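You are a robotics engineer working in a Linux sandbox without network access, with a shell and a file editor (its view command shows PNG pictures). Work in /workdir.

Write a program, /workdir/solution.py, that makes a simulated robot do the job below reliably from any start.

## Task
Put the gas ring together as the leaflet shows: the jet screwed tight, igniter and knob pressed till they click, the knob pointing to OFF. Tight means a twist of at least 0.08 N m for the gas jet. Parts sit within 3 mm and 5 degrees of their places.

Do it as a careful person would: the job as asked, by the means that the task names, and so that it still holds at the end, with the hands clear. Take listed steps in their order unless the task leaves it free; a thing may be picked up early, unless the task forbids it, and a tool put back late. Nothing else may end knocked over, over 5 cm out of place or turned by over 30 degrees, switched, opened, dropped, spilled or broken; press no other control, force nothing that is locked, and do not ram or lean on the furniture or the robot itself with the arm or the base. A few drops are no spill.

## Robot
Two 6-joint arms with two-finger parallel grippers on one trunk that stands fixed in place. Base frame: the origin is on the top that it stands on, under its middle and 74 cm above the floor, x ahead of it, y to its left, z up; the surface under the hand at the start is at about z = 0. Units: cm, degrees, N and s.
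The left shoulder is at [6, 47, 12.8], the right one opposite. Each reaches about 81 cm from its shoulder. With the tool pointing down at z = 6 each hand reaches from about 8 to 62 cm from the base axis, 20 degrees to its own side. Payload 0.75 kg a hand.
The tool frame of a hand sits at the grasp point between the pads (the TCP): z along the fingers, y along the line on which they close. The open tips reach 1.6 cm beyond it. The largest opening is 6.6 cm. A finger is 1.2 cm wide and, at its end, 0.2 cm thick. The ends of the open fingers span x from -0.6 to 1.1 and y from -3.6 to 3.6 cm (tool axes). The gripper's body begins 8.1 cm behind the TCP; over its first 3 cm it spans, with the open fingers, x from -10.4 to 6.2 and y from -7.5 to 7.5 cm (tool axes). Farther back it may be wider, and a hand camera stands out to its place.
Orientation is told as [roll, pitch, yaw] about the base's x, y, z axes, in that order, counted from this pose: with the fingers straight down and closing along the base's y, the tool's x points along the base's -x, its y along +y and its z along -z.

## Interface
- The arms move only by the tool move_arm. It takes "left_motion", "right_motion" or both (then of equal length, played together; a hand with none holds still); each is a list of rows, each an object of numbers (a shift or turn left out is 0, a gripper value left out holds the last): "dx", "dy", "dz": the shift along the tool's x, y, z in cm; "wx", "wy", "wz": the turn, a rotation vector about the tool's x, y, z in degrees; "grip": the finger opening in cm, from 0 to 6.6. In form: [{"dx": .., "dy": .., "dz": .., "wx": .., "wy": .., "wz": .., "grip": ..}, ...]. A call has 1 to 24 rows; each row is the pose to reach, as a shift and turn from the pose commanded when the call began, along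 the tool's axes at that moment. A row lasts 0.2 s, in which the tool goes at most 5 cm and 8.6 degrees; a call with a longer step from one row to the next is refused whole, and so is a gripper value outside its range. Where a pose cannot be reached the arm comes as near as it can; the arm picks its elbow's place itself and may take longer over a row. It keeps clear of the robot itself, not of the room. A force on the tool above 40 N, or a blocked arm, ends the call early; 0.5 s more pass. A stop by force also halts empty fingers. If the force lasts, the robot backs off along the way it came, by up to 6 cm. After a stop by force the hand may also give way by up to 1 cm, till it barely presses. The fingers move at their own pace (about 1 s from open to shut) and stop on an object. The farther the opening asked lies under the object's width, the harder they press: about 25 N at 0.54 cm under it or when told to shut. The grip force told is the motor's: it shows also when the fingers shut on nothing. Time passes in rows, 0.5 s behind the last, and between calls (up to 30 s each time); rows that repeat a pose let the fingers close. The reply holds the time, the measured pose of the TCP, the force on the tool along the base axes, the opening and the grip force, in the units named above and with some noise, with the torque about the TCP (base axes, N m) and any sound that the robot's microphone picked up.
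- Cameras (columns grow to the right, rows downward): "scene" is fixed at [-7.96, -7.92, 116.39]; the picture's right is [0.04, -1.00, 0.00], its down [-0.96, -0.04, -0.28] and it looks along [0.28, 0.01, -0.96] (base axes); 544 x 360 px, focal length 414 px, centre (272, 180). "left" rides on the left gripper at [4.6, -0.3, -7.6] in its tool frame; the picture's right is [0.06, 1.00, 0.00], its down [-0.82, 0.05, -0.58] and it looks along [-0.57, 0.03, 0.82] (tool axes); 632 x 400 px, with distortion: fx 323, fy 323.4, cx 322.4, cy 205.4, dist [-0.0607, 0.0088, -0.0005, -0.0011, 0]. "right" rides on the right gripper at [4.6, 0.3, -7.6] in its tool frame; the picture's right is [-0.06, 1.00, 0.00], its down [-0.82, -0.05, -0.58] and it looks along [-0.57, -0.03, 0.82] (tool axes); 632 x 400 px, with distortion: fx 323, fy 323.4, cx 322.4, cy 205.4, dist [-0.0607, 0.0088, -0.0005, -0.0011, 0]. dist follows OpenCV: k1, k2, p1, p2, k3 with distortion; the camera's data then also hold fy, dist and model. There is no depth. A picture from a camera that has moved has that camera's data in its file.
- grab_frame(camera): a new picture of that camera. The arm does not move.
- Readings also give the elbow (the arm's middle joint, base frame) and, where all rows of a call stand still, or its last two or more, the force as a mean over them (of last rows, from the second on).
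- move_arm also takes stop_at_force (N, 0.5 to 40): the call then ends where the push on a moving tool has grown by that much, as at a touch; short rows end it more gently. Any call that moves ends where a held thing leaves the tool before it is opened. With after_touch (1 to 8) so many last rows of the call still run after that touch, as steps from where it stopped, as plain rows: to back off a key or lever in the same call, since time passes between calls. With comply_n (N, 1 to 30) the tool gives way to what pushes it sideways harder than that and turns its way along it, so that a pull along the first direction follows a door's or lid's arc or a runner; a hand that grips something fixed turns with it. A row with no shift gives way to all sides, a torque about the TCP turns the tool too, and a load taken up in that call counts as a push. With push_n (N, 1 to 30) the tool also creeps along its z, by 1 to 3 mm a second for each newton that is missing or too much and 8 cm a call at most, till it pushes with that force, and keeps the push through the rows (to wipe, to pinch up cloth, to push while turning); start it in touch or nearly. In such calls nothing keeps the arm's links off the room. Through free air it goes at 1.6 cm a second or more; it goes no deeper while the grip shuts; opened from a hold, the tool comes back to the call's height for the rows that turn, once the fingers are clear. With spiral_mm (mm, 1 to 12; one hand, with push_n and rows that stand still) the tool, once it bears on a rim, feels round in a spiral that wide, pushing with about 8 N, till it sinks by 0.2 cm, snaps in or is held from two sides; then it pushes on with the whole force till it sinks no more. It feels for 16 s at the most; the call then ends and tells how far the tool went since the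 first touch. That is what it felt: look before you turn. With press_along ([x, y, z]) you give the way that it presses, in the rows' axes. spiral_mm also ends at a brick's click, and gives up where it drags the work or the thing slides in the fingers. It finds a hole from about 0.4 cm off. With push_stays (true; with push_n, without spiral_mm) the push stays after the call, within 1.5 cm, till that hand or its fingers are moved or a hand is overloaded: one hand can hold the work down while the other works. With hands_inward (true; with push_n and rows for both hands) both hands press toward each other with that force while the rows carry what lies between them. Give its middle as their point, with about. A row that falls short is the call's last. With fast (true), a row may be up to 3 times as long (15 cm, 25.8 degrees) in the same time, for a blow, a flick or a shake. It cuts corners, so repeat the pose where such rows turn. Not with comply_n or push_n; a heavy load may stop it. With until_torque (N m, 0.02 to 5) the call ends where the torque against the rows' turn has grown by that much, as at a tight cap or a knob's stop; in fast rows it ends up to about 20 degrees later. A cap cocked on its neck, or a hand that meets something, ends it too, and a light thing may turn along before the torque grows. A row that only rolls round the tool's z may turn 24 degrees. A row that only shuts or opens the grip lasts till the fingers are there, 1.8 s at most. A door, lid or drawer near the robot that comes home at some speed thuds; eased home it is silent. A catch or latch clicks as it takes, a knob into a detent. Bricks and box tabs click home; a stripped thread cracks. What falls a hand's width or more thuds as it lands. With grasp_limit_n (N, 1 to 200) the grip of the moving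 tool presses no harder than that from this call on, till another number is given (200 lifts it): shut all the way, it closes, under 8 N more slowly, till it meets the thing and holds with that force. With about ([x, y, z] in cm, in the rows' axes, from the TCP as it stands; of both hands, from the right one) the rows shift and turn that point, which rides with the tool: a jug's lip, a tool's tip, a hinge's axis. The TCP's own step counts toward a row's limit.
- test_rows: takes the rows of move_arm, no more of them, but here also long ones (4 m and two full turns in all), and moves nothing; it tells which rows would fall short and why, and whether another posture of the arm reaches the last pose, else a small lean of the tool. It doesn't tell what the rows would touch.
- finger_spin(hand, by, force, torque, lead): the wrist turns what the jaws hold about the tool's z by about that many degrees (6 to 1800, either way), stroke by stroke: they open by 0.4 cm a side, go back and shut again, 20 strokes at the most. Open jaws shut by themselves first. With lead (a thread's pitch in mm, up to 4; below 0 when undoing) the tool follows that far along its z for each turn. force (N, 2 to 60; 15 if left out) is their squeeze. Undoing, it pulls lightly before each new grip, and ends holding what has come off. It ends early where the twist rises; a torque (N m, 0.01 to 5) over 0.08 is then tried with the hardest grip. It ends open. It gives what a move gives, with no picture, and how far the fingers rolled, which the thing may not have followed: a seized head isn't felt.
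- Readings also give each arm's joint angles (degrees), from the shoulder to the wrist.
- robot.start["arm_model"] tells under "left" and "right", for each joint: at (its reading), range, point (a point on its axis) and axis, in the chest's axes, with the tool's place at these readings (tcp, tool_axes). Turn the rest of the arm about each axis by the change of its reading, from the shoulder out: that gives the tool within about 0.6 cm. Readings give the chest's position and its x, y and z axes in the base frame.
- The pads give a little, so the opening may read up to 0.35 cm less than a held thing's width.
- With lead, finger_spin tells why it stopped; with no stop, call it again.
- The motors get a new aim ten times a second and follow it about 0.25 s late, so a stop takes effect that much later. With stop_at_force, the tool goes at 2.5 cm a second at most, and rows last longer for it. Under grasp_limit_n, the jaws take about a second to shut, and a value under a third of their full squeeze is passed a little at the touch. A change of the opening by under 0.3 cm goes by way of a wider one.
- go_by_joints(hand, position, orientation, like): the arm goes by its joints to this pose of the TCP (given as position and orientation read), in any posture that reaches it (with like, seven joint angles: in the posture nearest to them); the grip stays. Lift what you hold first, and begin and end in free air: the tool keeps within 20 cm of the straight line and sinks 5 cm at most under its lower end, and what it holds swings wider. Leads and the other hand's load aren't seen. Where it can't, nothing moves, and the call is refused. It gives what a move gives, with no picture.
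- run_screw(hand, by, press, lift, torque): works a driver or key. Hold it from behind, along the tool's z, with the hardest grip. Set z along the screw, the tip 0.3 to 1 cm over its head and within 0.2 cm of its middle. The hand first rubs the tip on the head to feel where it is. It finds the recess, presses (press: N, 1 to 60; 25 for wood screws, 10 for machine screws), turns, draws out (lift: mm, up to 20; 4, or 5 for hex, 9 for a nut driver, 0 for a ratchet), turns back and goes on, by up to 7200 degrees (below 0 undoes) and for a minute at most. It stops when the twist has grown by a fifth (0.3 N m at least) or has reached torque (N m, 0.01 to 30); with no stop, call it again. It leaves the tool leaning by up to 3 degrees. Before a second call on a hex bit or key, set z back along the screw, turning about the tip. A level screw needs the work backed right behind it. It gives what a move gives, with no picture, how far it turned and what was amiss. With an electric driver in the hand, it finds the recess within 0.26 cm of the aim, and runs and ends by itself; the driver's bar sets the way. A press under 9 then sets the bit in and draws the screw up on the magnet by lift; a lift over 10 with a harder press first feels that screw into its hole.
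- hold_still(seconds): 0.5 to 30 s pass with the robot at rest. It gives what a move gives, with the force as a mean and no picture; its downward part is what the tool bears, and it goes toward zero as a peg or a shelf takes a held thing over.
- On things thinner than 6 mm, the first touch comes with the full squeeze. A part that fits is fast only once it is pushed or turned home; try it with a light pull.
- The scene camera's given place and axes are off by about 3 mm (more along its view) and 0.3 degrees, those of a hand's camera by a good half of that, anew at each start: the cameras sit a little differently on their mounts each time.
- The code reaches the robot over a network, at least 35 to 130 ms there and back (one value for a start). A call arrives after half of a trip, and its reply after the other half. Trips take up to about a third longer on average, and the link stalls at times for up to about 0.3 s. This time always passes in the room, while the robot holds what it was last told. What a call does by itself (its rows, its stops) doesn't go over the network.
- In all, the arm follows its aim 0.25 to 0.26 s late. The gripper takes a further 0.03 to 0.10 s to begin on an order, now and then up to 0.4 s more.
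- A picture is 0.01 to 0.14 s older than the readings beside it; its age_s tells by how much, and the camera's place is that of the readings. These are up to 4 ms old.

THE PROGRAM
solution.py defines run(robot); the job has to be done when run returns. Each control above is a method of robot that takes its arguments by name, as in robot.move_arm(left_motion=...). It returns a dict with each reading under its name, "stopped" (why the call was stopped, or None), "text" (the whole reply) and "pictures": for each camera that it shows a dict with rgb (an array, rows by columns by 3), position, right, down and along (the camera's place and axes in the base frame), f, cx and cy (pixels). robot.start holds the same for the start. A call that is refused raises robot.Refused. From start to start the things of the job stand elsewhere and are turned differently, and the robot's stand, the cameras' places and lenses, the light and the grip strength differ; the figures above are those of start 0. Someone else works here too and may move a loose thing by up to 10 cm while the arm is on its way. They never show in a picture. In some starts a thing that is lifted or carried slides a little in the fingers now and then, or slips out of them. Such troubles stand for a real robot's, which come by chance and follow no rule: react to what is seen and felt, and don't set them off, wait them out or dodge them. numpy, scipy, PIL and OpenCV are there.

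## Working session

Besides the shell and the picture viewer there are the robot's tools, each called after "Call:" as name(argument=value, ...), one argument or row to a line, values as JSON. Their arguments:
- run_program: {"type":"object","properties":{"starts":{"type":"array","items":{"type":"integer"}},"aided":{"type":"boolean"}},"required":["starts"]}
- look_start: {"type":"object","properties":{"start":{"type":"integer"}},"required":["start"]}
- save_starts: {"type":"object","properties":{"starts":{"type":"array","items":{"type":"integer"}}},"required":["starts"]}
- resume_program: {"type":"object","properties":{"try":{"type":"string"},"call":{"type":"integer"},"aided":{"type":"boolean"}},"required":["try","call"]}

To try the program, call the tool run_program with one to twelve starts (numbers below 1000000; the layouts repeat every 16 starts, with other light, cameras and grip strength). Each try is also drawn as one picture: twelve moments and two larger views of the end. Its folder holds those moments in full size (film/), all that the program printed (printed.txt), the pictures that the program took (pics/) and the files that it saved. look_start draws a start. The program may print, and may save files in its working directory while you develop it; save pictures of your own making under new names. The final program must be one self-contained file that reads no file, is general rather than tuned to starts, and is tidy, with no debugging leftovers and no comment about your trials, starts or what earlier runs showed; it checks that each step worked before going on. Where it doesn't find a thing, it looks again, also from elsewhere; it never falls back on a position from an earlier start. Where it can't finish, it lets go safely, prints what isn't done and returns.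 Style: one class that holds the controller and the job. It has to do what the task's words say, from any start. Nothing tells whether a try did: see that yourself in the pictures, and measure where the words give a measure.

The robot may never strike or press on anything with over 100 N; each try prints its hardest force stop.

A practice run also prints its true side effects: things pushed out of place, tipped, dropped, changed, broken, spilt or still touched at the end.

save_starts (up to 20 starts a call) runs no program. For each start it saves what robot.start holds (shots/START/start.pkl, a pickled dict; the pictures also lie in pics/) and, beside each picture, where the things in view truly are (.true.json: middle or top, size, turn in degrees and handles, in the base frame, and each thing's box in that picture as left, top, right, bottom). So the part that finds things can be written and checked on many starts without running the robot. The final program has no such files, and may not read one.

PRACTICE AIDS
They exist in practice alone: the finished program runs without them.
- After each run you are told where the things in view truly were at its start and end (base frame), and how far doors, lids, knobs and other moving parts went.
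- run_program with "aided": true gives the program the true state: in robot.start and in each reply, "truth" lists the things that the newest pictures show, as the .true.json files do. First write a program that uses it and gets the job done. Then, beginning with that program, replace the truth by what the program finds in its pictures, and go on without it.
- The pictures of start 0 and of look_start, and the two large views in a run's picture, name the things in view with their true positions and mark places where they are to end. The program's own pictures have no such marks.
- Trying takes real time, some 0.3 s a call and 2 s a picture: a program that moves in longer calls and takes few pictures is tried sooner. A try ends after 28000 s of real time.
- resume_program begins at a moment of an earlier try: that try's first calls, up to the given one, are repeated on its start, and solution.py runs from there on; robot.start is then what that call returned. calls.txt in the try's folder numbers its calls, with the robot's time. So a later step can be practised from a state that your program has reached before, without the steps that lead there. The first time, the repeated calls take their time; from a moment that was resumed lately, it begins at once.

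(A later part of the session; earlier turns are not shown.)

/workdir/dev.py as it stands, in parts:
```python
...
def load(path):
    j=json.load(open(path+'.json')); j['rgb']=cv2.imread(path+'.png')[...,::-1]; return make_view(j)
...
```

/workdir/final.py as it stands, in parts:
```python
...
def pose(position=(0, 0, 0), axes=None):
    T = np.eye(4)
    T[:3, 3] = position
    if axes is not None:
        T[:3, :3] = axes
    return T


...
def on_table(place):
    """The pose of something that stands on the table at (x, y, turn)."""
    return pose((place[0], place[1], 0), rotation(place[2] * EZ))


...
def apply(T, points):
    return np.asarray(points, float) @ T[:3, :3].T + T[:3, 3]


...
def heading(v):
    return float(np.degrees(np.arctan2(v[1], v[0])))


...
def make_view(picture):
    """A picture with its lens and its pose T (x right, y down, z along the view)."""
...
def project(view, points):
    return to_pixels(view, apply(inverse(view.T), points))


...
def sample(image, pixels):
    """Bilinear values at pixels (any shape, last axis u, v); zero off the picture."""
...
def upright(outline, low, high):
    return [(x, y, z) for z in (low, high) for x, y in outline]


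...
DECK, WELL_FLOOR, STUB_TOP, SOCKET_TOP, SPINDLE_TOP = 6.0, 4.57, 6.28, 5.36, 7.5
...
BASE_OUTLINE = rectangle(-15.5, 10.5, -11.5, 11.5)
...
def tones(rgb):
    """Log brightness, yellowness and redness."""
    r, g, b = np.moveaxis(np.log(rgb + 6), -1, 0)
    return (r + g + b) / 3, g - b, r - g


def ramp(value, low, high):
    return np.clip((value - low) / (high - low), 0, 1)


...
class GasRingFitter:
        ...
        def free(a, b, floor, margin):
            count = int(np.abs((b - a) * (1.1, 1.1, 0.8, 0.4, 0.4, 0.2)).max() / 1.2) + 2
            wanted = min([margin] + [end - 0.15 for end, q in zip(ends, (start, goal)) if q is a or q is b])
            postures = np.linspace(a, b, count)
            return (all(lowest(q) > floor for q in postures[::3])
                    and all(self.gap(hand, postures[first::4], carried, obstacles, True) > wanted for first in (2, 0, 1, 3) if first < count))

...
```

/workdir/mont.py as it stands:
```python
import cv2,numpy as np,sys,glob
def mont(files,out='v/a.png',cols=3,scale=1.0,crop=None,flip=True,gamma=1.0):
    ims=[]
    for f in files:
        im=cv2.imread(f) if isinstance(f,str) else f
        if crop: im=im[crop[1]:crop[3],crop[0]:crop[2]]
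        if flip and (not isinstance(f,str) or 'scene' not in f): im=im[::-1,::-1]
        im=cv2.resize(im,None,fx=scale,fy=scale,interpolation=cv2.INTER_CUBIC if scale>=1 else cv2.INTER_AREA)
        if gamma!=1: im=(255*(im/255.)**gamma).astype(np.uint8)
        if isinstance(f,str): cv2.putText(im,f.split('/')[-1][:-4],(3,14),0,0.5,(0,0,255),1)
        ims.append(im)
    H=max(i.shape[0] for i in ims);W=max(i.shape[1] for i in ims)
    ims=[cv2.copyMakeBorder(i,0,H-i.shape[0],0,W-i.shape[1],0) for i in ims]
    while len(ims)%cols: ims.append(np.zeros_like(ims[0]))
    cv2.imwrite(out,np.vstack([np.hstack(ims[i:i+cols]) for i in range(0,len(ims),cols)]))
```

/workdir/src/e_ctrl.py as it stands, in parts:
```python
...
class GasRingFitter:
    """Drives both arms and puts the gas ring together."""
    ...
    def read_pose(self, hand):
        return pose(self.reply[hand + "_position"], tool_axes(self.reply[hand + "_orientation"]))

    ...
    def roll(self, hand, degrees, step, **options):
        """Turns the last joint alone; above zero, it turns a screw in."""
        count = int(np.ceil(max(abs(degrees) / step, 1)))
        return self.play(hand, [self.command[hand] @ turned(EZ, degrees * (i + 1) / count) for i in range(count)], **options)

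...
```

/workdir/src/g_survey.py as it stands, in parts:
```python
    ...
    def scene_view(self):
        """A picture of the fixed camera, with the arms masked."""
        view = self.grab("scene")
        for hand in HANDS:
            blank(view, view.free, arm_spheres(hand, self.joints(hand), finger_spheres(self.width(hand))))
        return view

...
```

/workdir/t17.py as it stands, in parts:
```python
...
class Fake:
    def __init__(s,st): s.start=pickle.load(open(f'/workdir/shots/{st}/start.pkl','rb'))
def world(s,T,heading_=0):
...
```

```bash
cd /workdir && cat src/f_plan.py src/g_see.py
```

```text
    # ------------------------------------------------------------ planning

    def furniture(self):
        """What stands on the table for good: the robot's own posts, the base, and the leaflet behind it."""
        posts = [(MAST + PEDESTALS, np.eye(4))]
        return posts if self.base is None else posts + [(LEAFLET, self.base @ LEAFLET_ON_BASE), (BASE, self.base)]

    def parts(self, without=None):
        return [(PARTS[name].solids, T) for name, T in self.places.items() if name != without]

    def surfaces(self, without=None):
        """What a part can lie on."""
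        boards = [(BOARD + HOLDER if T[1, 3] > self.base[1, 3] else BOARD, T) for T in self.boards]
        return [(TABLE, np.eye(4))] + ([] if self.base is None else [(BASE, self.base)]) + boards + self.parts(without)

    def ground(self, name, point):
        return relief(self.surfaces(name), point, 1.45 * PARTS[name].radius + 2)

    def dropped(self, name, T):
        """The pose of the part if it falls from T and stands upright."""
        point = apply(T, PARTS[name].middle)
        return resting(name, rotation(heading(T[:2, 0]) * EZ), point, self.ground(name, point))

    def grounded(self, name):
        """The pose of a loose part, freed of the error in height: it touches what it lies on."""
        T = self.places[name]
        points = apply(T, PARTS[name].skin)
        gap = np.min(points[:, 2] - self.ground(name, apply(T, PARTS[name].middle))(points))
        return T if abs(gap) > 0.6 or self.over_base(T) else shifted(T, -gap * EZ)

    def obstacles(self, without=None):
        return self.surfaces(without) + [(WALL, pose((0, self.wall, 0)))] + self.furniture()[:2]

    def carried(self, hand, width=None):
        """Spheres for the fingers and for what they hold."""
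        spheres, load = finger_spheres(self.width(hand) if width is None else width), self.load[hand]
        return np.vstack([spheres, moved(load.in_tool, PARTS[load.name].spheres)]) if load else spheres

    def gap(self, hand, postures, carried, obstacles, mind_other_arm=False):
        spheres = np.vstack([arm_spheres(hand, q, carried) for q in postures])
        least = clearance(spheres, obstacles)
        if mind_other_arm:
            other = OTHER[hand]
            theirs = arm_spheres(other, self.joints(other), finger_spheres(self.width(other))[::6])
            least = min(least, (cdist(spheres[:, :3], theirs[:, :3]) - spheres[:, 3:] - theirs[:, 3]).min() - 1.5)
        return least

    def route(self, hand, goal, width=None):
        """Joint angles to pass on the way to the posture goal, or None. Where it can, the way leads above all loose parts."""
        start, carried, obstacles = self.joints(hand), self.carried(hand, width), self.obstacles()
        ends = [self.gap(hand, [q], carried, obstacles, True) for q in (start, goal)]

        def lowest(q):
            spheres = arm_spheres(hand, q, carried)
            return (spheres[:, 2] - spheres[:, 3]).min()

        def free(a, b, floor, margin):
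            count = int(np.abs((b - a) * (1.1, 1.1, 0.8, 0.4, 0.4, 0.2)).max() / 1.2) + 2
            wanted = min([margin] + [end - 0.15 for end, q in zip(ends, (start, goal)) if q is a or q is b])
            postures = np.linspace(a, b, count)
            return (all(lowest(q) > floor for q in postures[::3])
                    and all(self.gap(hand, postures[first::4], carried, obstacles, True) > wanted for first in (2, 0, 1, 3) if first < count))

        def raised(q, height, inward=0.0):
            T = forward(hand, q)
            outward = unit((T[:3, 3] - shoulder(hand)) * (1, 1, 0))
            for lean in range(0, 41, 5):
                turn = (lean if q[2] < 90 else -lean) * np.cross(outward, EZ)
                lifted = joints_for(hand, nudged(T, np.r_[height * EZ - inward * outward, turn]))
                if joint_strain(lifted) < max(2, joint_strain(q)):
                    return lifted
            return q

        def options():
            yield []
            lifts = [max(CRUISE - lowest(q), 0) for q in (start, goal)]
            for more in ((0, 0), (3, 3), (7, 3), (3, 7), (7, 7), (12, 12)):
                first, last = (raised(q, lift + extra) for q, lift, extra in zip((start, goal), lifts, more))
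                yield [first, last]
                yield [first, raised((first + last) / 2, 2, 8), last]
                yield [first, raised((first + last) / 2, 0, -7), last]
            chance = np.random.default_rng(1)
            for _ in range(80):
                first, last = (raised(q, chance.uniform(1, 12), chance.uniform(-2, 6)) for q in (start, goal))
                between = [first + (last - first) * share + chance.normal(0, (6, 0, 0, 0, 8, 25))
                           for share in np.sort(chance.uniform(0.1, 0.9, chance.integers(1, 3)))]
                yield [first, *(raised(q, chance.uniform(0, 10), chance.uniform(-6, 18)) for q in between), last]

        for floor, margin in ((CRUISE - 1.2, 1.2), (CRUISE - 1.2, 0.6), (-np.inf, 1.2), (-np.inf, 0.4)):
            for via in options():
                stops = [start, *via, goal]
                floors = [-np.inf, *[floor] * (len(via) - 1), -np.inf] if via else [floor]
                if all(joint_strain(q) < np.inf for q in via) and all(free(*leg, margin) for leg in zip(stops, stops[1:], floors)):
                    return stops[1:]
        return None

    def travel(self, hand, goal, grip=None):
        """Takes the tool through free air to the pose goal."""
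        q, self.busy = joints_for(hand, goal), hand
        self.park(OTHER[hand])
        if not self.command_known[hand]:
            self.relax(hand)
        path = None if q is None else self.route(hand, q, grip)
        if path is None:
            raise Trouble("no free way for the %s arm" % hand)
        if not self.follow(hand, path, grip):
            raise Trouble("the %s arm was stopped on its way" % hand)
        if np.linalg.norm(difference(self.tool(hand), goal)[:2]) > 0.85:
            self.lose_command(hand)
            self.relax(hand)
            self.glide(hand, goal)

    def park(self, hand, place=PARKED):
        """Takes the arm aside. True if it had to move."""
        goal = pose(np.multiply(place, (1, SIDE[hand], 1)), TOOL_DOWN)
        if np.linalg.norm(self.tool(hand)[:3, 3] - goal[:3, 3]) < 3:
            return False
        if not self.command_known[hand]:
            self.relax(hand)
        path = self.route(hand, joints_for(hand, goal))
        return path is not None and self.follow(hand, path)

    def stroke_cost(self, hand, T, rise, width, obstacles):
        """What it costs to come down by rise to the tool pose T with that opening; infinite where that cannot be done."""
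        postures = [joints_for(hand, shifted(T, share * rise)) for share in (0, 0.3, 1)]
        strain = max(joint_strain(q) for q in postures)
        if strain == np.inf:
            return strain
        body = min(self.gap(hand, postures, np.zeros((0, 4)), obstacles), *(own_room(hand, q - self.offsets[hand], width) for q in postures))
        if body < 0.25:
            return np.inf
        fingers = clearance(np.vstack([moved(shifted(T, share * rise), finger_spheres(width)) for share in (0, 0.15, 0.3, 0.6)]), obstacles)
        return strain + 1.2 * ramp(0.8 - fingers, 0, 0.8) ** 2 + 2 * ramp(1.2 - body, 0, 1) ** 2 if fingers > -0.1 else np.inf

    @staticmethod
    def way_up(T):
        """The steepest way along which open fingers at T slide off what lies between them."""
        return unit(EZ - T[2, 1] * T[:3, 1])

    def plan_move(self, name, start, goals, holds=None, limit=14.0, first=False):
        """The best (or the first) hand, grasp and goal to take a part from the pose start to one of the poses goals, or None."""
        part, obstacles, options = PARTS[name], self.obstacles(name), []
        upright_goal = tilt_of(goals[0]) < 5
        for number, grip in enumerate(holds or part.holds):
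            tools = start @ grip.tools
            for index in np.flatnonzero((tools[:, 2, 2] < -0.45) & (np.abs(tools[:, 2, 1]) < 0.45)):
                T, (yaw, tilt) = tools[index], grip.angles[index]
                for hand in HANDS:
                    cost = grip.cost + (max(np.degrees(np.arccos(min(-T[2, 2], 1))), abs(tilt) * upright_goal) / 25) ** 2 + 8 * T[2, 1] ** 2
                    cost += sum(1.5 for other, way in self.tried if other == hand and abs(way @ T[:3, 1]) > 0.85)
                    if cost < limit and np.linalg.norm(T[:3, 3] - shoulder(hand)) < 80:
                        options.append(Record(cost=cost, strain=joint_strain(joints_for(hand, T)), hand=hand, hold=grip, tilt=tilt,
                                              tool=grip.tools[index], kind=(hand, number, tilt, 0 if part.round else yaw)))
        best, endings = None, {}
        for option in sorted(options, key=lambda option: option.cost + option.strain):
            if option.cost + option.strain >= limit or first and best:
                break
            if endings.get(option.kind, True):
                T = start @ option.tool
                option.cost += self.stroke_cost(option.hand, T, HOVER * self.way_up(T), option.hold.opening, obstacles)
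                if option.cost < limit and option.kind not in endings:
                    endings[option.kind] = self.plan_ending(option.hand, name, option.tool, option.hold, goals)
                ending = endings.get(option.kind)
                if ending and option.cost + ending.cost < limit:
                    best, limit = option, option.cost + ending.cost
                    best.cost, best.goal = limit, ending.goal
        return best

    def plan_ending(self, hand, name, tool, grip, goals):
        """The best goal and turn to set down a part that is held with the tool at that pose in its frame, or None."""
        part, obstacles, best = PARTS[name], self.obstacles(name), None
        options = [(goal, goal @ turned(EZ, turn)) for goal in goals for turn in part.turns]
        options = [(joint_strain(joints_for(hand, T @ tool)), goal, T) for goal, T in options
                   if (T @ tool)[2, 2] < -0.3 and abs((T @ tool)[2, 1]) < 0.3]
        for strain, goal, T in sorted(options, key=lambda option: option[0]):
            if strain >= (best.cost if best else np.inf):
                break
            cost = self.stroke_cost(hand, T @ tool, (part.entry + 2.5) * EZ, min(grip.width + 1.0, WIDE), obstacles)
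            if cost < (best.cost if best else np.inf):
                best = Record(cost=cost, goal=goal, pose=T)
        return best

    def spare_places(self, name):
        """Level, free spots for a part on the base's deck and on the table, the nearest to the knob's spindle first."""
        part, others = PARTS[name], self.parts(name) + self.furniture()[:2]
        points = [apply(self.base, (-12.2, y, 0)) for y in (4.7, -4.7) if part.radius < 3.5]
        points += sorted(self.table_cells()[::3], key=lambda point: np.linalg.norm(point - apply(self.base, (SPINDLE_X, 0, 0))))
        ring = part.skin[:, :2] * (1 + 0.5 / part.radius) @ np.eye(2, 3)
        for point in points:
            heights = relief(self.surfaces(name), point, 1.45 * part.radius + 1)(point + ring)
            T = pose((point[0], point[1], heights.max()), self.base[:3, :3])
            if np.ptp(heights) < 0.6 * (heights.min() > 5) + 0.1 and clearance(moved(T, part.spheres), others) > 1.4:
                yield shifted(T, -np.ptp(heights) * EZ)

    def plan_detour(self, name, start, seat):
        """A move to a spare place from which the part can go on. A part that cannot be set upright at once is set down
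        askew, so that it tips upright, or else on its side, turned another way."""
        part, spots = PARTS[name], list(itertools.islice(self.spare_places(name), 40))
        spots = [spot for n, spot in enumerate(spots) if all(np.linalg.norm(spot[:3, 3] - other[:3, 3]) > 5 for other in spots[:n:2])]
        holds = part.holds + DETOUR_HOLDS.get(name, [])
        for tilt in DETOURS.get(name, (0,)) if tilt_of(start) > 45 else (0,):
            best, turns = None, [turned(EZ, turn) @ turned(EY, tilt) for turn in (range(0, 360, 30) if tilt or not part.round else (0,))]
            for spot in spots[:8]:
                goals = [spot @ shifted(T, -apply(T, part.skin)[:, 2].min() * EZ - apply(T, part.middle) * (1, 1, 0)) for T in turns]
                if tilt > 45 or not part.round:
                    goals = [goal for goal in goals if self.plan_move(name, goal, [seat], limit=7.5 if tilt else 4.5, first=True)]
                elif not self.plan_move(name, spot, [seat], limit=4.5, first=True):
                    continue
                best = goals and self.plan_move(name, start, goals, holds, best.cost - 0.5 if best else 9.0) or best
                if best and best.cost < 4:
                    break
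            if best:
                return best
        return None

    # ------------------------------------------------------------ measuring

    def hiders(self, view, without=None):
        """What may stand between this camera and the thing named without."""
        back = inverse(view.T)
        things = [(PARTS[name].solids, back @ T) for name, T in self.places.items() if name != without]
        things += [] if without is None else [(BASE, back @ self.base)]
        things = [(solids, T) for solids, T in things if T[2, 3] > 0 and np.hypot(*T[:2, 3]) < 1.5 * T[2, 3] + 15]
        things += [(BOARD, back @ T) for T in self.boards if without in (JET, IGNITER, KNOB)]
        load = self.load.get(view.hand)
        if load and load.name != without:
            things.append((PARTS[load.name].solids, inverse(self.mount[view.hand]) @ load.in_tool))
        return things

    def refine(self, name, T, views, spread, reaches=(8, 5, 3, 2, 2), axes=np.eye(3), pivot=None):
        """Fits a part's pose to pictures. spread: how far it may be off along and about axes.
        The pose holds for the last picture; the others may be out by the calibration's error."""
        part = PARTS[name]
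        middle = pose(part.middle if pivot is None else pivot)
        start, back = T @ middle, inverse(middle)

        def place(x):
            return nudged(start, np.r_[axes @ x[:3], axes @ x[3:6]]) @ back

        def in_view(number):
            camera, slack = inverse(views[number].T), slice(6 + 3 * number, 9 + 3 * number)
            return lambda x: camera @ shifted(place(x), x[slack] if number < len(views) - 1 else 0)

        spread = np.r_[spread, np.full(3 * len(views) - 3, 0.15)]
        guess = np.concatenate([np.zeros(6), *(difference(self.slid_to_fit(name, T, view, 0.45)[1], T)[:3] for view in views[:-1])])
        sights = [(view, part.solids, in_view(n), self.hiders(view, name)) for n, view in enumerate(views)]
        x, covariance, matches = fit_edges(sights, guess, lambda x: x / spread, reaches, 4.0 if part.radius > 5 else 2.5)
        return Record(T=place(x), step=x[:6], error=np.sqrt(np.diag(covariance))[:6], matches=matches, share=matches[-1].share,
                      quality=float(np.mean([match.quality for match in matches])))

    def slid_to_fit(self, name, T, view, distance):
        """The pose, up to that far from T at the same height, where the part's outline fits the picture best."""
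        part, seen = PARTS[name], inverse(view.T) @ T
        radius = distance * view.lens[0, 0] / np.linalg.norm(seen[:3, 3])
        score, found = search_shift(view, part.solids, seen, radius, max(2, round(radius / 20)), self.hiders(view, name), 4.0 + part.radius / 2)
        middle = apply(T, part.middle)
        pixel = to_pixels(view, apply(found, [part.middle]))
        return score, shifted(T, on_level(view, pixel, middle[2])[0] - middle)

    def measure_load(self, hand, view):
        """Where the held part sits between the fingers. It can slide in them, and pitch about the line between their tips."""
        load, best = self.load[hand], Record(merit=0.0)
        tips, down = np.array([load.hold.pad[0], 0, 1.3]), unit(-view.tool[2, :3] * (1, 0, 1))
        axis, middle = load.in_tool[:3, 2], PARTS[load.name].middle
        level = wrap(heading(-down[[2, 0]]) - heading(axis[[2, 0]]))
        changes = [(0, 0, 0), *[(level, 0, 0)] * (3 < abs(level) < 25), (0, 0.35, 0), (0, 0.7, 0), (-8, 0, 0), (8, 0, 0),
                   *((0, drop, aside) for drop in (0, 0.5) for aside in (-0.45, 0.45)), (-16, 0, 0), (16, 0, 0), (0, -0.4, 0)]
        for number, (pitch, drop, aside) in enumerate(changes):
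            start = pose(tips + drop * down + aside * np.cross(EY, down)) @ turned(EY, pitch) @ pose(-tips) @ load.in_tool
            fit = self.refine(load.name, view.tool @ start, [view], (0.2, 0.08, 0.15, 1.2, 2.5, 2), (10, 7, 5, 3, 2, 2),
                              view.tool[:3, :3], apply(inverse(start), tips))
            slide = np.linalg.norm(apply(inverse(view.tool) @ fit.T, middle) - apply(load.in_tool, middle))
            doubt = 0.1 if abs(pitch) > 3 and pitch != level else 0.03 if number else 0
            fit.merit = fit.quality - 0.15 * slide - doubt - (0.08 if number and load.name == COVER else 0)
            best = max(best, fit, key=lambda fit: fit.merit)
            if best.merit > 0.48:
                break
        if best.merit < 0.2:
            raise Trouble("the %s does not show between the fingers" % load.name)
        load.in_tool = inverse(view.tool) @ best.T
        return best

    def measure_base(self, view):
        """The base's pose as this picture shows it, or None. The base's known place follows, with the parts on it."""
        camera, hiders = inverse(view.T), self.hiders(view)
        for radius in (0, 30, 70):
            start = self.base
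            if radius:
                found = search_shift(view, BASE, camera @ start, radius, radius / 15, hiders, 10)[1]
                middle = apply(start, (0, 0, DECK))
                start = shifted(start, on_level(view, to_pixels(view, apply(found, [(0, 0, DECK)])), DECK)[0] - middle)
            x, _, (match,) = fit_edges([(view, BASE, lambda x: camera @ nudged(start, x), hiders)], np.zeros(6),
                                       lambda x: x / (0.3, 0.3, 0.15, 0.3, 0.3, 0.6 + radius / 20), (10, 6, 4, 2, 2))
            if match.share > (0.55 if radius else 0.5) and match.count > (30 if radius else 12):
                seen = nudged(start, x)
                self.move_base(on_table((*apply(seen, (0, 0, DECK))[:2], heading(seen[:2, 0]))))
                self.base_lost = False
                return seen
        self.base_lost = True
        return None

    def measure_boards(self, view, point):
        """Fits the edges of the boards that lie near point."""
        camera = inverse(view.T)
        for number, T in enumerate(self.boards):
            if np.all(np.abs(apply(inverse(T), point)[:2]) < BOARD_HALF + 6):
                x, _, (match,) = fit_edges([(view, BOARD, lambda x: camera @ T @ on_table(x), ())], np.zeros(3),
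                                           lambda x: x / (0.3, 0.3, 0.7), (20, 12, 6, 3), 8.0)
                if match.count > 8:
                    self.boards[number] = T @ on_table(x)

    def move_base(self, T):
        for name, place in self.places.items():
            if self.over_base(place):
                self.places[name] = T @ inverse(self.base) @ place
        self.base = T

    def over_base(self, T):
        x, y, z = apply(inverse(self.base), T[:3, 3])
        return z > 3.5 and cv2.pointPolygonTest(np.array(BASE_OUTLINE, np.float32), (float(x), float(y)), False) > 0

    def inspect(self, name, views):
        """Measures how a part lies on the base, against the base in the same picture."""
        on_base = inverse(self.base) @ self.places[name]
        seen = self.measure_base(views[-1])
        if seen is None:
            raise Trouble("the base does not show")
        starts = [seen @ on_base, self.slid_to_fit(name, seen @ on_base, views[-1], 0.7)[1]]
        if name in MARKS:
            starts.append(starts[-1] @ turned(EZ, marked_turns(name, starts[-1], views[-1])[0]))
        fits = [self.refine(name, T, views, (0.25, 0.25, 0.25, 3, 3, 5)) for T in starts]
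        fit = max(fits, key=lambda fit: fit.quality)
        if fit.quality < (0.33 if name == COVER else 0.4):
            raise Trouble("the %s does not show where it was put" % name)
        self.places[name] = self.base @ inverse(seen) @ fit.T
        return True
```

```bash
cd /workdir && cat src/c_models.py src/d_vision.py src/b_kin.py
```

```text
# ---------------------------------------------------------------- shapes of the hand and of the parts (cm)

CAMERA_MOUNT = {"left": pose((4.67, -0.27, -7.62), rotation((-28.12, -26.45, 83.61))),
                "right": pose((4.65, 0.27, -7.60), rotation((-26.90, -28.55, 90.18)))}


def finger_solids(width, knuckles=False):
    solids = []
    for side in (1, -1):
        c = np.array([(0.85, -0.01, 1.6), (-0.146, -0.01, 1.6), (0.85, 0.15, 1.6), (-0.146, 0.15, 1.6),
                      (-3.106, 0.82, -6.5), (1.946, 2.684, -4.0), (-3.1, 2.7, -6.5), (1.9, 0.6, -4.0)])
        c = (c + (0, width / 2, 0)) * (1, side, 1)
        solids.append(block("black", c, [c[[0, 1]], c[[0, 2]], (c[1], (c[1] + 3 * c[4]) / 4), (c[2], (2 * c[2] + 3 * c[5]) / 5)]))
        if knuckles:
            corners = [(x, side * (width / 2 + y), z) for x, z, inner in ((2.5, -4.3, 0.4), (3.3, -5.4, 0.4), (3.3, -7.5, 0.6),
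                                                                           (-3.1, -6.4, 0.81), (-3.1, -7.5, 0.9), (1.5, -3.6, 0.55))
                       for y in (inner, 4.2)]
            solids.append(block("black", corners, []))
    return solids


# The base's frame: on the table under the middle of the well, x away from the knob.
DECK, WELL_FLOOR, STUB_TOP, SOCKET_TOP, SPINDLE_TOP = 6.0, 4.57, 6.28, 5.36, 7.5
SOCKET_X, SPINDLE_X, FOOT = -3.69, -12.5, 8.2
BASE_OUTLINE = rectangle(-15.5, 10.5, -11.5, 11.5)


def base_solids():
    def arc(x, y, start):
        return [(x + 1.12 * np.cos(a), y + 1.12 * np.sin(a)) for a in np.radians(start + np.arange(0, 91, 30))]

    back, front = arc(9.29, -10.33, 270) + arc(9.29, 10.33, 0), arc(-14.36, 10.33, 90) + arc(-14.36, -10.33, 180)
    mark = rectangle(-10.41, -9.86, -0.12, 0.12)
    decks = (back + [(7.2, 11.45), (7.2, -11.45)], front + [(-7.2, 11.45), (-7.2, -11.45)],
             rectangle(-7.2, 7.2, 7.2, 11.45), rectangle(-7.2, 7.2, -11.45, -7.2))
    return [
        block("white", upright(back + front, 0, WELL_FLOOR), loop(back + front, DECK)),
        lathe("white", [(7.09, WELL_FLOOR), (10.2, WELL_FLOOR), (10.2, DECK), (7.08, DECK)], rims=[0, 3], outlined=False),
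        *(block("white", upright(deck, WELL_FLOOR, DECK), []) for deck in decks),
        lathe("steel", [(0, WELL_FLOOR), (1.09, WELL_FLOOR), (1.09, 5.47), (0, 5.47)]),
        lathe("brass", [(0, 5.47), (0.37, 5.47), (0.37, 6.2), (0.29, STUB_TOP), (0, STUB_TOP)]),
        lathe("brass", [(0.38, WELL_FLOOR), (0.585, WELL_FLOOR), (0.585, SOCKET_TOP), (0.38, SOCKET_TOP)], (SOCKET_X, 0), [0, 1, 2]),
        lathe("brass", [(0, DECK), (0.81, DECK), (0.81, 6.06), (0.295, 6.06), (0.295, 7.44), (0.175, 7.56), (0, 7.56)],
              (SPINDLE_X, 0), [1, 2, 4, 5]),
        block("red", upright(mark, DECK, DECK + 0.002), loop(mark, DECK + 0.002)),
        *(lathe("black", [(0.626, DECK), (0.993, DECK), (0.993, 6.5), (0.626, 6.5)], (x, y))
          for x in (FOOT, -FOOT) for y in (FOOT, -FOOT))]


BASE = base_solids()


def support_solids():
    fin = [(8.57, 1.92), (8.57, 3.8), (8.0, 4.48), (3.8, 4.48), (3.8, 4.0), (6.2, 1.92)]
    solids = []
    for T in (turned(EZ, quarter) for quarter in (0, 90, 180, 270)):
        solids += [prism("black", rectangle(7.8, 8.58, -8.58, 8.58), 1.76, 2.53, T),
                   prism("black", fin, -0.28, 0.28, T @ turned(EX, 90)),
                   lathe("black", [(0, 0), (0.52, 0), (0.52, 1.76), (0, 1.76)], apply(T, (FOOT, FOOT, 0))[:2], [1])]
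    return solids


def spot(colour, radius, z, at=(0, 0)):
    return lathe(colour, [(0, z), (radius, z), (radius, z + 0.002), (0, z + 0.002)], at, [2])


JET_BARREL = 1.22
POINTER = rectangle(0.3, 1.66, -0.137, 0.137)
SHAPES = {
    "gas jet": [lathe("brass", [(0, 0), (0.83, 0), (0.83, JET_BARREL), (0.62, JET_BARREL), (0.3, 1.66), (0, 1.66)], rims=[1, 2, 4]),
                lathe("black", [(0, -0.002), (0.42, -0.002), (0.42, 0), (0, 0)], rims=[1])],
    "drip bowl": [lathe("black", [(1.7, 0), (5.85, 0), (6.9, 1.5), (7.59, 1.5), (7.59, 1.63), (6.74, 1.63), (5.71, 0.13),
                                  (1.9, 0.13), (1.9, 1.6), (1.7, 1.6)], rims=[3, 4, 5, 6, 8]),
                  spot("hole", 0.8, 0.13, (SOCKET_X, 0))],
    "igniter": [lathe("white", [(0, 0.7), (0.5, 0.7), (0.5, 2.75), (0.4, 2.85), (0, 2.85)], rims=[1, 2]),
                lathe("steel", [(0, 0), (0.31, 0), (0.31, 0.7), (0, 0.7)], rims=[1]),
                lathe("steel", [(0, 2.85), (0.105, 2.85), (0.105, 3.36), (0, 3.36)], rims=[2])],
    "burner body": [lathe("steel", [(1.16, 0), (1.6, 0), (1.6, 2.21), (3.0, 2.21), (3.0, 2.79), (2.3, 2.79), (2.3, 3.2),
                                    (2.02, 3.38), (2.02, 2.79), (1.16, 2.79)])],
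    "flame crown": [lathe("brass", [(2.425, 0), (3.0, 0), (3.0, 1.22), (2.425, 1.22)])],
    "burner cover": [lathe("black", [(0, 0), (2.3, 0), (2.3, 0.65), (2.985, 0.65), (2.985, 1.17), (2.7, 1.4), (0, 1.4)], rims=[1, 3, 4])],
    "pan support": support_solids(),
    "control knob": [lathe("black", [(0, 0), (1.885, 0), (1.885, 0.46), (1.76, 0.66), (0, 0.66)], rims=[1, 2]),
                     lathe("black", [(0, 0.66), (0.7, 0.66), (0.7, 1.55), (0, 1.55)], rims=[], outlined=False),
                     prism("black", rectangle(-1.73, 1.73, -0.445, 0.445), 0.66, 2.3),
                     block("white", upright(POINTER, 2.3, 2.302), loop(POINTER, 2.302))]}


def hold(point, width, opening, yaws=range(0, 360, 15), tilts=range(-70, 71, 5), pad=(0.35, 1.05), cost=0.0):
    """A way to grip a part: the point of it between the pads, its width there, how far the fingers open, the tool's turns
    and tilts on the part, and the tool's x and z at that point. tools are the tool's poses in the part's frame."""
    angles, pad = list(itertools.product(yaws, tilts)), np.array([pad[0], 0, pad[1]])
    tools = np.array([pose(point, rotation(yaw * EZ) @ rotation(tilt * EY) @ TOOL_DOWN) @ pose(-pad) for yaw, tilt in angles])
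    return Record(point=point, width=width, opening=opening, angles=angles, tools=tools, pad=pad, cost=cost)


ANY_TURN, ANY_TILT = range(0, 360, 15), range(-175, 181, 5)
SPINNING = hold((0, 0, 0.8), 1.66, 3.4, tilts=(0,), pad=(0, 1.05))
# In the leaflet's order. seat: the part's place in the base's frame; turns: the turns about its axis that it may have there;
# entry: how far above its seat the part first meets something; home: how far above its rest it surely has gone in.
PARTS = {
    "gas jet": Record(seat=(0, 0, 5.62), turns=ANY_TURN, entry=0.7, home=0.15,
                      holds=[SPINNING, hold((0, 0, 0.8), 1.66, 3.4, tilts=ANY_TILT, cost=0.7),
                             hold((0, 0, 0.7), 1.66, 3.4, tilts=ANY_TILT, pad=(0.35, 1.25), cost=1.2)]),
    "drip bowl": Record(seat=(0, 0, WELL_FLOOR), turns=(0,), entry=1.45, home=0.5, holds=[hold((0, 0, 1.15), 4.0, 5.6)]),
    "igniter": Record(seat=(SOCKET_X, 0, SOCKET_TOP - 0.7), turns=ANY_TURN, entry=0.7, home=0.25,
                      holds=[hold((0, 0, 2.2), 1.0, 2.8), hold((0, 0, 2.1), 1.0, 2.8, pad=(0.35, 1.42), cost=0.5)]),
    "burner body": Record(seat=(0, 0, WELL_FLOOR), turns=ANY_TURN, entry=1.6, home=0.6, holds=[hold((0, 0, 2.7), 6.0, 6.6)]),
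    "flame crown": Record(seat=(0, 0, 7.43), turns=ANY_TURN, entry=0.6, home=0.33, holds=[hold((0, 0, 0.9), 6.0, 6.6)]),
    "burner cover": Record(seat=(0, 0, 8.05), turns=ANY_TURN, entry=0.65, home=0.4, holds=[hold((0, 0, 1.1), 5.97, 6.6)]),
    "pan support": Record(seat=(0, 0, DECK + 0.12), turns=(0, 90, 180, 270), entry=0.4, home=0.2,
                          holds=[hold(apply(turned(EZ, a), (6.2, 0, 3.55)), 4.77, 6.2, (a + 90, a + 270), range(-15, 16, 5))
                                 for a in (0, 90, 180, 270)]),
    "control knob": Record(seat=(SPINDLE_X, 0, 6.2), turns=(0,), entry=1.35, home=0.25,
                           holds=[hold((0, 0, 1.4), 1.4, 3.2, (0, 180), range(-30, 31, 5)),
                                  hold((0, 0, 1.55), 1.4, 3.2, (0, 180), (-50, -45, -40, -35, 35, 40, 45, 50), cost=1.0)])}


def skin(solids, spacing):
    """Points all over the solids of revolution, and along the edges of the blocks."""
    def along(a, b):
        return np.linspace(a, b, int(np.linalg.norm(b - a) / spacing) + 2)

    points = []
    for solid in solids:
        if solid.faces is not None:
            points += [along(a, b) for a, b in solid.lines]
            continue
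        for r, z in np.vstack([along(a, b)[1:] for a, b in zip(solid.profile, np.roll(solid.profile, -1, 0))]):
            points.append(solid.at + circle(r, z, int(2 * np.pi * r / spacing) + 1))
    return np.vstack(points)


JET, BOWL, IGNITER, BODY, CROWN, COVER, SUPPORT, KNOB = PARTS
for _name, _part in PARTS.items():
    _part.solids = SHAPES[_name]
    _part.height = max(solid.high[2] for solid in _part.solids)
    _part.radius = max(solid.high[0] for solid in _part.solids)
    _part.middle = _part.height / 2 * EZ
    _part.round = len(_part.turns) > 4
    _part.skin = skin(_part.solids, 0.08 + 0.04 * _part.radius)
    _part.spheres = np.insert(skin(_part.solids, 0.5 + 0.2 * _part.radius), 3, 0.1, axis=1)

# The tilts at which each part can rest.
RESTS = {"gas jet": (0, 90, 143, 180), "drip bowl": (0,), "igniter": (0, 90), "burner body": (0, 57, 180), "flame crown": (0,),
         "burner cover": (0,), "pan support": (0,), "control knob": (0,)}
# The tilts at which a fallen part may be set down on its way back to upright, the best first.
DETOURS = {JET: (0, 20, 90), IGNITER: (0, 90), BODY: (0, 57)}
# Further grips that serve only to take a part to a better place.
DETOUR_HOLDS = {IGNITER: [hold((0, 0, 1.8), 1.0, 2.8, tilts=range(-125, 126, 5), pad=(0.35, 1.25))],
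                KNOB: [hold((0, 0, 1.6), 3.46, 5.2, (90, 270), range(-30, 31, 5), cost=2.0)]}
# How far above its seat a part rests before it is screwed or pressed home.
LOOSE = {JET: 0.38, IGNITER: 0.1, KNOB: 0.1}
CLICKING = (IGNITER, KNOB)
# The wrist's stroke and the length of the jet's thread in degrees, and the twist (N m) that a tight jet withstands.
STROKE, THREAD, TIGHT = 288, 1080, 0.09
# The part that guides another into its seat.
GUIDES = {BODY: BOWL, CROWN: BODY, COVER: CROWN}
# What tells how a part is turned: pairs of points on its mark and beside it.
MARKS = {BOWL: (circle(0.62, 0.13) + (SOCKET_X, 0, 0), circle(0.98, 0.13) + (SOCKET_X, 0, 0)),
         KNOB: ([(x, 0, 2.3) for x in (0.6, 0.9, 1.2, 1.5)], [(-x, 0, 2.3) for x in (0.6, 0.9, 1.2, 1.5)])}


# ---------------------------------------------------------------- matching edges


def tones(rgb):
    """Log brightness, yellowness and redness."""
    r, g, b = np.moveaxis(np.log(rgb + 6), -1, 0)
    return (r + g + b) / 3, g - b, r - g


def ramp(value, low, high):
    return np.clip((value - low) / (high - low), 0, 1)


def edge_profiles(view, uv, edges, reach):
    """Strength of a fitting edge at whole-pixel steps (-reach .. reach) along the normal of each edge point."""
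    steps = np.arange(-reach - 2, reach + 3.0)
    line = uv[:, None] + edges.normals[:, None] * steps[:, None]
    across = 0.8 * edges.normals[:, None, ::-1] * [1, -1]
    rgb = (sample(view.rgb, line - across) + sample(view.rgb, line) + sample(view.rgb, line + across)) / 3
    free = sample(view.free, line) > 0.99
    strength = np.linalg.norm(rgb[:, 3:-1] - rgb[:, 1:-3], axis=2)
    light, yellow, red = (tone[:, :-4] - tone[:, 4:] for tone in tones(rgb))
    gate = np.ones_like(strength)
    for colour, change in (("black", -2.5 * light), ("brass", 3 * yellow), ("red", 3 * red), ("blue", -2 * (yellow + red))):
        sign = ((edges.behind == colour).astype(float) - (edges.ahead == colour))[:, None]
        gate = np.where(sign != 0, ramp(sign * change, 0.1, 0.7), gate)
    faint = edges.open & (edges.behind == "black") & (edges.ahead == "black")
    gain = np.where(faint, 7, 3) / (rgb.mean((1, 2)) + 40)
    return strength, gate * (free[:, :-4] & free[:, 4:]) * np.tanh(gain[:, None] * strength)


def find_edges(view, uv, edges, reach):
    """For each edge point the offset of the best edge along its normal, and how clear that edge is (0 to 1)."""
    strength, score = edge_profiles(view, uv, edges, reach + 1)
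    before, here, after = strength[:, :-2], strength[:, 1:-1], strength[:, 2:]
    steps = np.arange(-reach, reach + 1.0)
    score = score[:, 1:-1] * ((here >= before) & (here > after))
    best = np.argmax(score * np.exp(-0.7 * (steps / reach) ** 2), 1)
    rows = np.arange(len(uv))
    a, b, c = before[rows, best], here[rows, best], after[rows, best]
    return steps[best] + np.clip(0.5 * (a - c) / np.minimum(a - 2 * b + c, -1e-6), -0.5, 0.5), score[rows, best]


def trust(edges):
    """Outlines between two colours count fully, creases within one colour little."""
    return np.where(edges.behind != edges.ahead, 1.0, np.where(edges.open, 0.35, 0.15))


def fit_edges(sights, start, prior, reaches=(8, 5, 3, 2), spacing=4.0):
    """Fits parameters to the pictures. Each sight is (view, solids, parameters -> pose in the camera, hiders);
    prior(parameters) gives further residuals in standard deviations.
    Returns the parameters, their covariance, and for each sight the share and count of its outline that is matched."""
    x = np.array(start, float)
    for reach in reaches:
        found = []
        for view, solids, place, hiders in sights:
            edges = visible_edges(solids, view, place(x), spacing, hiders)
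            uv = to_pixels(view, apply(place(x), edges.points))
            offset, score = find_edges(view, uv, edges, reach)
            found.append(Record(view=view, place=place, edges=edges, score=score, aim=uv + offset[:, None] * edges.normals))

        def misses(p):
            return [np.sum((to_pixels(f.view, apply(f.place(p), f.edges.points)) - f.aim) * f.edges.normals, 1) for f in found]

        weight = np.concatenate([f.score * trust(f.edges) for f in found]) / EDGE_NOISE ** 2
        for scale in (0.5 * reach, 0.3 * reach, 0.22 * reach):
            now, extra = np.concatenate(misses(x)), prior(x)
            slope = np.array([np.r_[np.concatenate(misses(x + d)) - now, prior(x + d) - extra] for d in 1e-3 * np.eye(len(x))]).T / 1e-3
            w = np.r_[weight * (2.0 / reach) / (1 + (now / scale) ** 2) ** 2, np.ones(len(extra))]
            information = slope.T @ (slope * w[:, None]) + 1e-6 * np.eye(len(x))
            x = x - np.linalg.solve(information, slope.T @ (w * np.r_[now, extra]))
    shares = []
    for f, miss in zip(found, misses(x)):
        outline = trust(f.edges) == 1
        matched = outline & (np.abs(miss) < 1.0) & (f.score > 0.12)
        weight = trust(f.edges)
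        quality = weight @ (np.exp(-miss ** 2) * ramp(f.score, 0.05, 0.35)) / (weight.sum() + 4)
        shares.append(Record(share=matched.sum() / max(outline.sum(), 1), count=int(matched.sum()), quality=quality))
    return x, np.linalg.inv(information), shares


EDGE_NOISE = 0.8


def tone_slopes(view, blur):
    if blur not in view.slopes:
        tone = np.dstack(tones(cv2.GaussianBlur(view.rgb, (0, 0), blur))).astype(np.float32)
        clear = cv2.erode(view.free, np.ones((2 * int(1.5 * blur + 1) + 1,) * 2, np.uint8))[..., None]
        view.slopes[blur] = [cv2.Sobel(tone, cv2.CV_32F, *way, scale=blur / 3.2) * clear for way in ((1, 0), (0, 1))]
    return view.slopes[blur]


def search_shift(view, solids, in_camera, radius, step=2.0, hiders=(), spacing=7.0):
    """Slides a thing's outline over the picture. Returns its score (0 to 1) and its pose at the best place."""
    edges = visible_edges(solids, view, in_camera, spacing, hiders)
    use = trust(edges) > 0.2
    if use.sum() < 6:
        return 0.0, in_camera
    grid = np.arange(-int(radius / step), int(radius / step) + 1) * step
    shifts = np.array([(u, v) for u in grid for v in grid if np.hypot(u, v) <= radius + 1e-6])
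    where = to_pixels(view, apply(in_camera, edges.points[use]))[:, None] + shifts
    along_u, along_v = (sample(slope, where) for slope in tone_slopes(view, 0.6 * step))
    normals = edges.normals[use]
    rise = along_u * normals[:, 0, None, None] + along_v * normals[:, 1, None, None]
    response = np.sqrt(rise ** 2 @ np.array([1.0, 6.0, 6.0]))
    for colour, change in (("black", 0.6 * rise[..., 0]), ("brass", -0.8 * rise[..., 1]), ("red", -rise[..., 2])):
        sign = ((edges.behind[use] == colour).astype(float) - (edges.ahead[use] == colour))[:, None]
        response = np.where(sign != 0, np.maximum(sign * change, 0), response)
    weight = trust(edges)[use]
    scores = weight @ np.tanh(3.5 * response) / weight.sum()
    best = int(np.argmax(scores))
    middle = np.median(where[:, len(shifts) // 2], 0)
    a, b = camera_rays(view, [middle, middle + shifts[best]])
    return float(scores[best]), pose(axes=swing(a, b)) @ in_camera


# ---------------------------------------------------------------- the arms

HANDS = ("left", "right")
SIDE = {"left": 1.0, "right": -1.0}
OTHER = {"left": "right", "right": "left"}
HOVER, CRUISE = 4.0, 7.5
WIDE = 6.6
PARKED, LOOKOUT = (35, 41, 22), (27, 10, 30)
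# The hand's turn and lean, and the camera's distance, for the pictures of the base that calibrate an arm.
CALIBRATION_VIEWS = ((0, 10, 26), (-50, 0, 22), (-100, 15, 24), (45, 20, 22), (-25, -10, 27), (-80, -15, 23), (75, 20, 21),
                     (-50, -30, 25), (-115, -20, 22), (-15, -35, 22), (110, 25, 22), (-75, 25, 28), (20, 0, 30))
UPPER_ARM, FOREARM, HAND_LENGTH = np.array([6.0, 0.0, 30.0]), 30.0, 19.97
JOINT_LOW = np.array([-175.0, -104, 2, -175, -105, -175])
JOINT_HIGH = np.array([175.0, 70, 178, 175, 126, 175])


def shoulder(hand):
    return np.array([6.0, 47.0 * SIDE[hand], 12.8])


def arm_frames(hand, q):
    """Frames of the upper arm, the forearm, the rolled forearm, the wrist and the tool at the six joint angles q."""
    s = -SIDE[hand]
    upper = pose(shoulder(hand)) @ turned(EZ, s * q[0]) @ turned(EY, q[1])
    fore = upper @ pose(UPPER_ARM) @ turned(EY, q[2])
    rolled = fore @ pose(FOREARM * EZ) @ turned(EZ, s * q[3])
    wrist = rolled @ turned(EY, q[4])
    return upper, fore, rolled, wrist, wrist @ turned(EZ, s * q[5]) @ pose(HAND_LENGTH * EZ)


def forward(hand, q):
    return arm_frames(hand, q)[-1]


def joints_for(hand, T):
    """Joint angles (elbow up, wrist not flipped) for a tool pose, or None beyond the arm's length."""
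    s = -SIDE[hand]
    w = T[:3, 3] - HAND_LENGTH * T[:3, 2] - shoulder(hand)
    upper, span = np.linalg.norm(UPPER_ARM), np.linalg.norm(w)
    if not 2 < span < upper + FOREARM - 0.05:
        return None
    crank = np.degrees(np.arctan2(UPPER_ARM[0], UPPER_ARM[2]))
    at_shoulder = np.degrees(np.arccos((span ** 2 + upper ** 2 - FOREARM ** 2) / (2 * span * upper)))
    bend = np.degrees(np.arccos((span ** 2 - upper ** 2 - FOREARM ** 2) / (2 * upper * FOREARM)))
    q1, q2, q3 = heading(w), heading([w[2], np.hypot(w[0], w[1])]) - at_shoulder - crank, bend + crank
    M = (rotation(q1 * EZ) @ rotation((q2 + q3) * EY)).T @ T[:3, :3]
    q5 = np.degrees(np.arccos(np.clip(M[2, 2], -1, 1)))
    return np.array([s * q1, q2, q3, s * heading(M[:2, 2]), q5, s * heading([-M[2, 0], M[2, 1]])])


def friction_band(hand, q, laden):
    """Middle and half width of the band in which each joint rests beside its command (degrees):
    gravity pulls it off, the more with a heavy part in the hand, and friction grows with that load."""
    upper, fore, rolled, wrist, tool = arm_frames(hand, q)
    outward, hang = np.cross(upper[:3, 1], EZ), np.cross(EZ, tool[:3, 2] - 0.25 * tool[:3, 0])
    elbow = 0.55 * fore[:3, 2] @ outward + 0.25 * tool[:3, 2] @ outward
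    sag = np.array([0, 0.9 * np.sin(np.radians(q[1] + 11.3)) + 0.8 * elbow + 0.3 * laden, elbow + 0.7 * laden,
                    -0.55 * SIDE[hand] * hang @ rolled[:3, 2], 0.55 * hang @ wrist[:3, 1], 0])
    return sag, np.array([0.18, 0.25, 0.2, 0.18, 0.17, 0.2]) + 0.5 * np.abs(sag)


def jacobian(hand, q, point=(0, 0, 0)):
    """The step (cm, degrees) of a point of the tool for one degree of each joint."""
    T = forward(hand, q) @ pose(point)
    return np.array([difference(forward(hand, q + d) @ pose(point), T) for d in 0.01 * np.eye(6)]).T / 0.01
```

```bash
cd /workdir
python - <<'E'
import pickle,cv2,numpy as np
ims=[]
for st in (132,139,149,153,102,48):
    s=pickle.load(open(f'shots/{st}/start.pkl','rb'))
    p=s['pictures']['scene']; im=np.ascontiguousarray(p['rgb'][...,::-1]).astype(np.uint8)
    print(st,im.shape,np.round(p['position'],0),np.round(p['along'],2),p['f'])
    im=cv2.resize(im,(544,360)); cv2.putText(im,str(st),(5,20),0,0.7,(0,0,255),2); ims.append(im)
cv2.imwrite('v/low.png',np.vstack([np.hstack(ims[:3]),np.hstack(ims[3:])]))
E
```

```text
132 (360, 544, 3) [-10. -94. 120.] [ 0.27  0.58 -0.77] 494.5
139 (360, 544, 3) [ -55. -153.   74.] [ 0.43  0.82 -0.38] 494.5
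149 (360, 544, 3) [   3. -100.   49.] [ 0.27  0.87 -0.41] 494.5
153 (360, 544, 3) [-20. -93.  62.] [ 0.55  0.67 -0.49] 494.5
102 (360, 544, 3) [ -25. -165.   86.] [ 0.31  0.85 -0.43] 494.5
48 (360, 544, 3) [  3.  20. 116.] [ 0.11 -0.22 -0.97] 277.3
```

View /workdir/v/low.png

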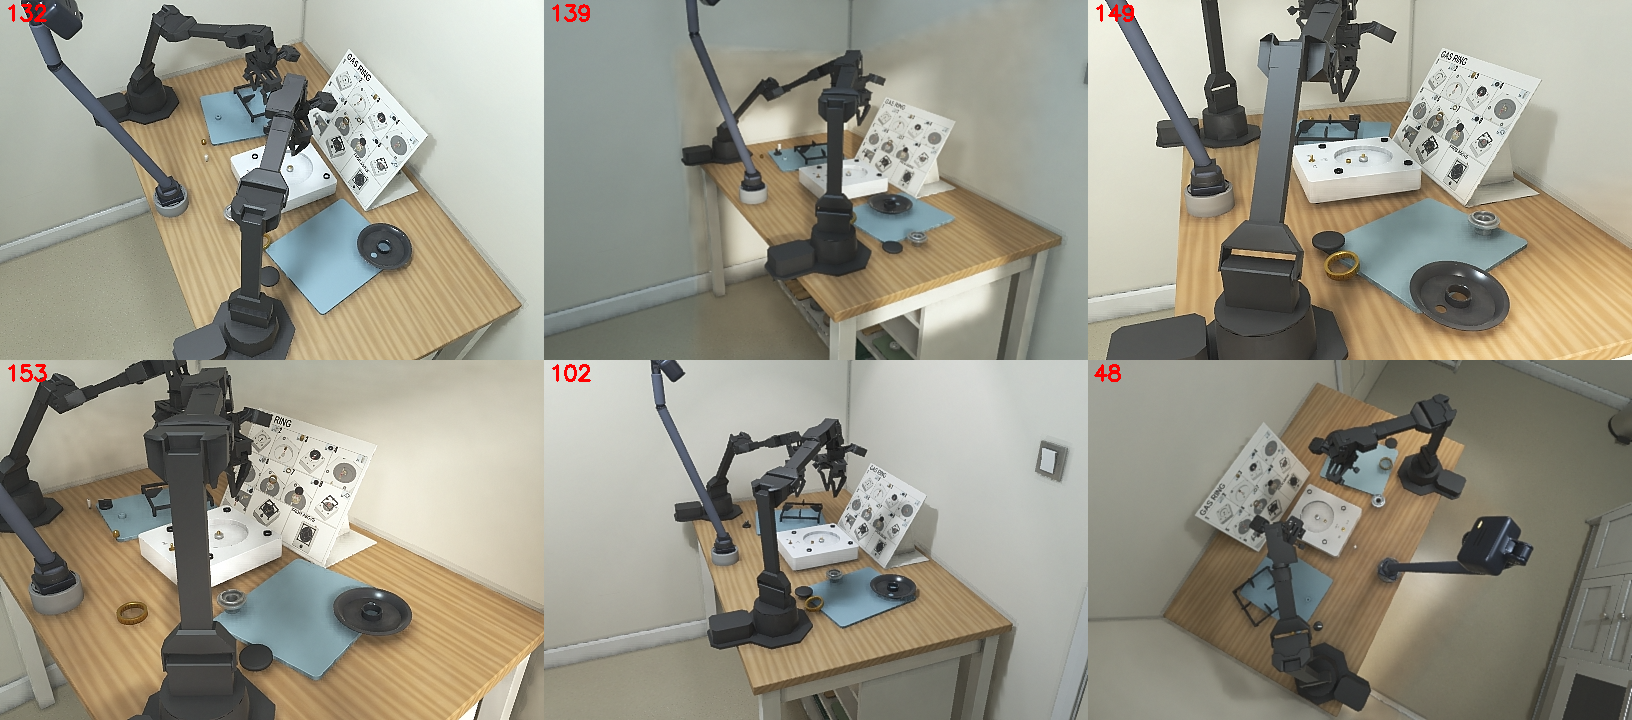

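```bash
cd /workdir && cat > t62.py <<'E'
from dev import *
from t17 import Fake
import os
ALL=pickle.load(open('layouts.pkl','rb'))
def variants(view):
    light, yellow, red = tones(cv2.GaussianBlur(view.rgb, (0, 0), 1.0))
    table = project(view, [(x, y, 0) for x in range(5, 55, 2) for y in range(-55, 56, 2)])
    table = table[sample(view.free, table) > 0.99]
    brightest = np.argsort(sample(light, table))[-len(table) // 16:]
    white = [np.median(sample(tone, table[brightest])) for tone in (light, yellow, red)]
    whiteness = ramp(light - white[0], -0.9, -0.4) * ramp(np.hypot(yellow - white[1], red - white[2]), 0.2, 0.08)
    w0=whiteness.copy()
    whiteness = ((whiteness - 0.5) * view.free).astype(np.float32)
    deck = np.array([(x, y, DECK) for x in np.arange(-14.5, 10, 2) for y in np.arange(-10.5, 11, 3)])
    rim=np.hypot(deck[:,0],deck[:,1])>8
    side=np.array([(x,y,z) for z in (1,3.5) for x,y in np.vstack([np.linspace(a,b,8)[1:-1] for a,b in zip(BASE_OUTLINE,np.roll(BASE_OUTLINE,1,0))])])
    shell=np.array(upright(BASE_OUTLINE, 0, DECK)); out=[];Ts=[]
    for x, y, yaw in itertools.product(range(20, 54, 2), range(-24, 25, 2), range(-30, 31, 10)):
        T = on_table((x, y, yaw))
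        hull = cv2.convexHull(project(view, apply(T, shell)).astype(np.float32))[:, 0]
        around = hull.mean(0) + 1.22 * (np.linspace(hull, np.roll(hull, 1, 0), 6) - hull.mean(0))
        d=sample(whiteness, project(view, apply(T, deck)))
        out.append((d[rim].mean(),d.mean(),sample(whiteness, project(view, apply(T, side))).mean(),sample(whiteness, around).mean())); Ts.append((x,y,yaw))
    return np.array(Ts),np.array(out),w0
R={}
for st in sorted(int(d) for d in os.listdir('shots')):
    s=GasRingFitter(Fake(st)); p=s.reply['pictures']['scene']; s.grab=lambda c: make_view(p)
    v=s.scene_view(); c=ALL[st%16]['gas ring base']; B=on_table((c['centre'][0],c['centre'][1],c['yaw']+90))@pose((1.7,0,0))
    Ts,out,w0=variants(v); R[st]=(Ts,out,np.r_[B[:2,3],heading(B[:2,0])],w0.astype(np.float16),v.free.astype(np.float16))
pickle.dump(R,open('/tmp/rank.pkl','wb'))
E
time python t62.py && python - <<'E'
import pickle,numpy as np,cv2
R=pickle.load(open('/tmp/rank.pkl','rb'))
print(np.round([R[s][2] for s in range(16)],0).tolist())
ims=[cv2.resize((255*(0.5+(R[s][3].astype(float)-0.5)*R[s][4])).astype(np.uint8),(544,360)) for s in (132,139,149,153,102,48)]
cv2.imwrite('/workdir/v/loww.png',np.vstack([np.hstack(ims[:3]),np.hstack(ims[3:])]))
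E
```

```text
[[37.0, -6.0, 0.0], [32.0, -6.0, 0.0], [37.0, 4.0, 0.0], [37.0, -2.0, -2.0], [37.0, -6.0, 0.0], [36.0, 5.0, 0.0], [36.0, -6.0, 2.0], [32.0, 4.0, 0.0], [30.0, -6.0, -2.0], [37.0, -6.0, 0.0], [37.0, 4.0, 0.0], [35.0, -6.0, -2.0], [37.0, -1.0, 0.0], [37.0, 9.0, 0.0], [37.0, -6.0, -2.0], [35.0, 8.0, -1.0]]
real	0m54.540s
user	0m52.936s
sys	0m0.486s
```

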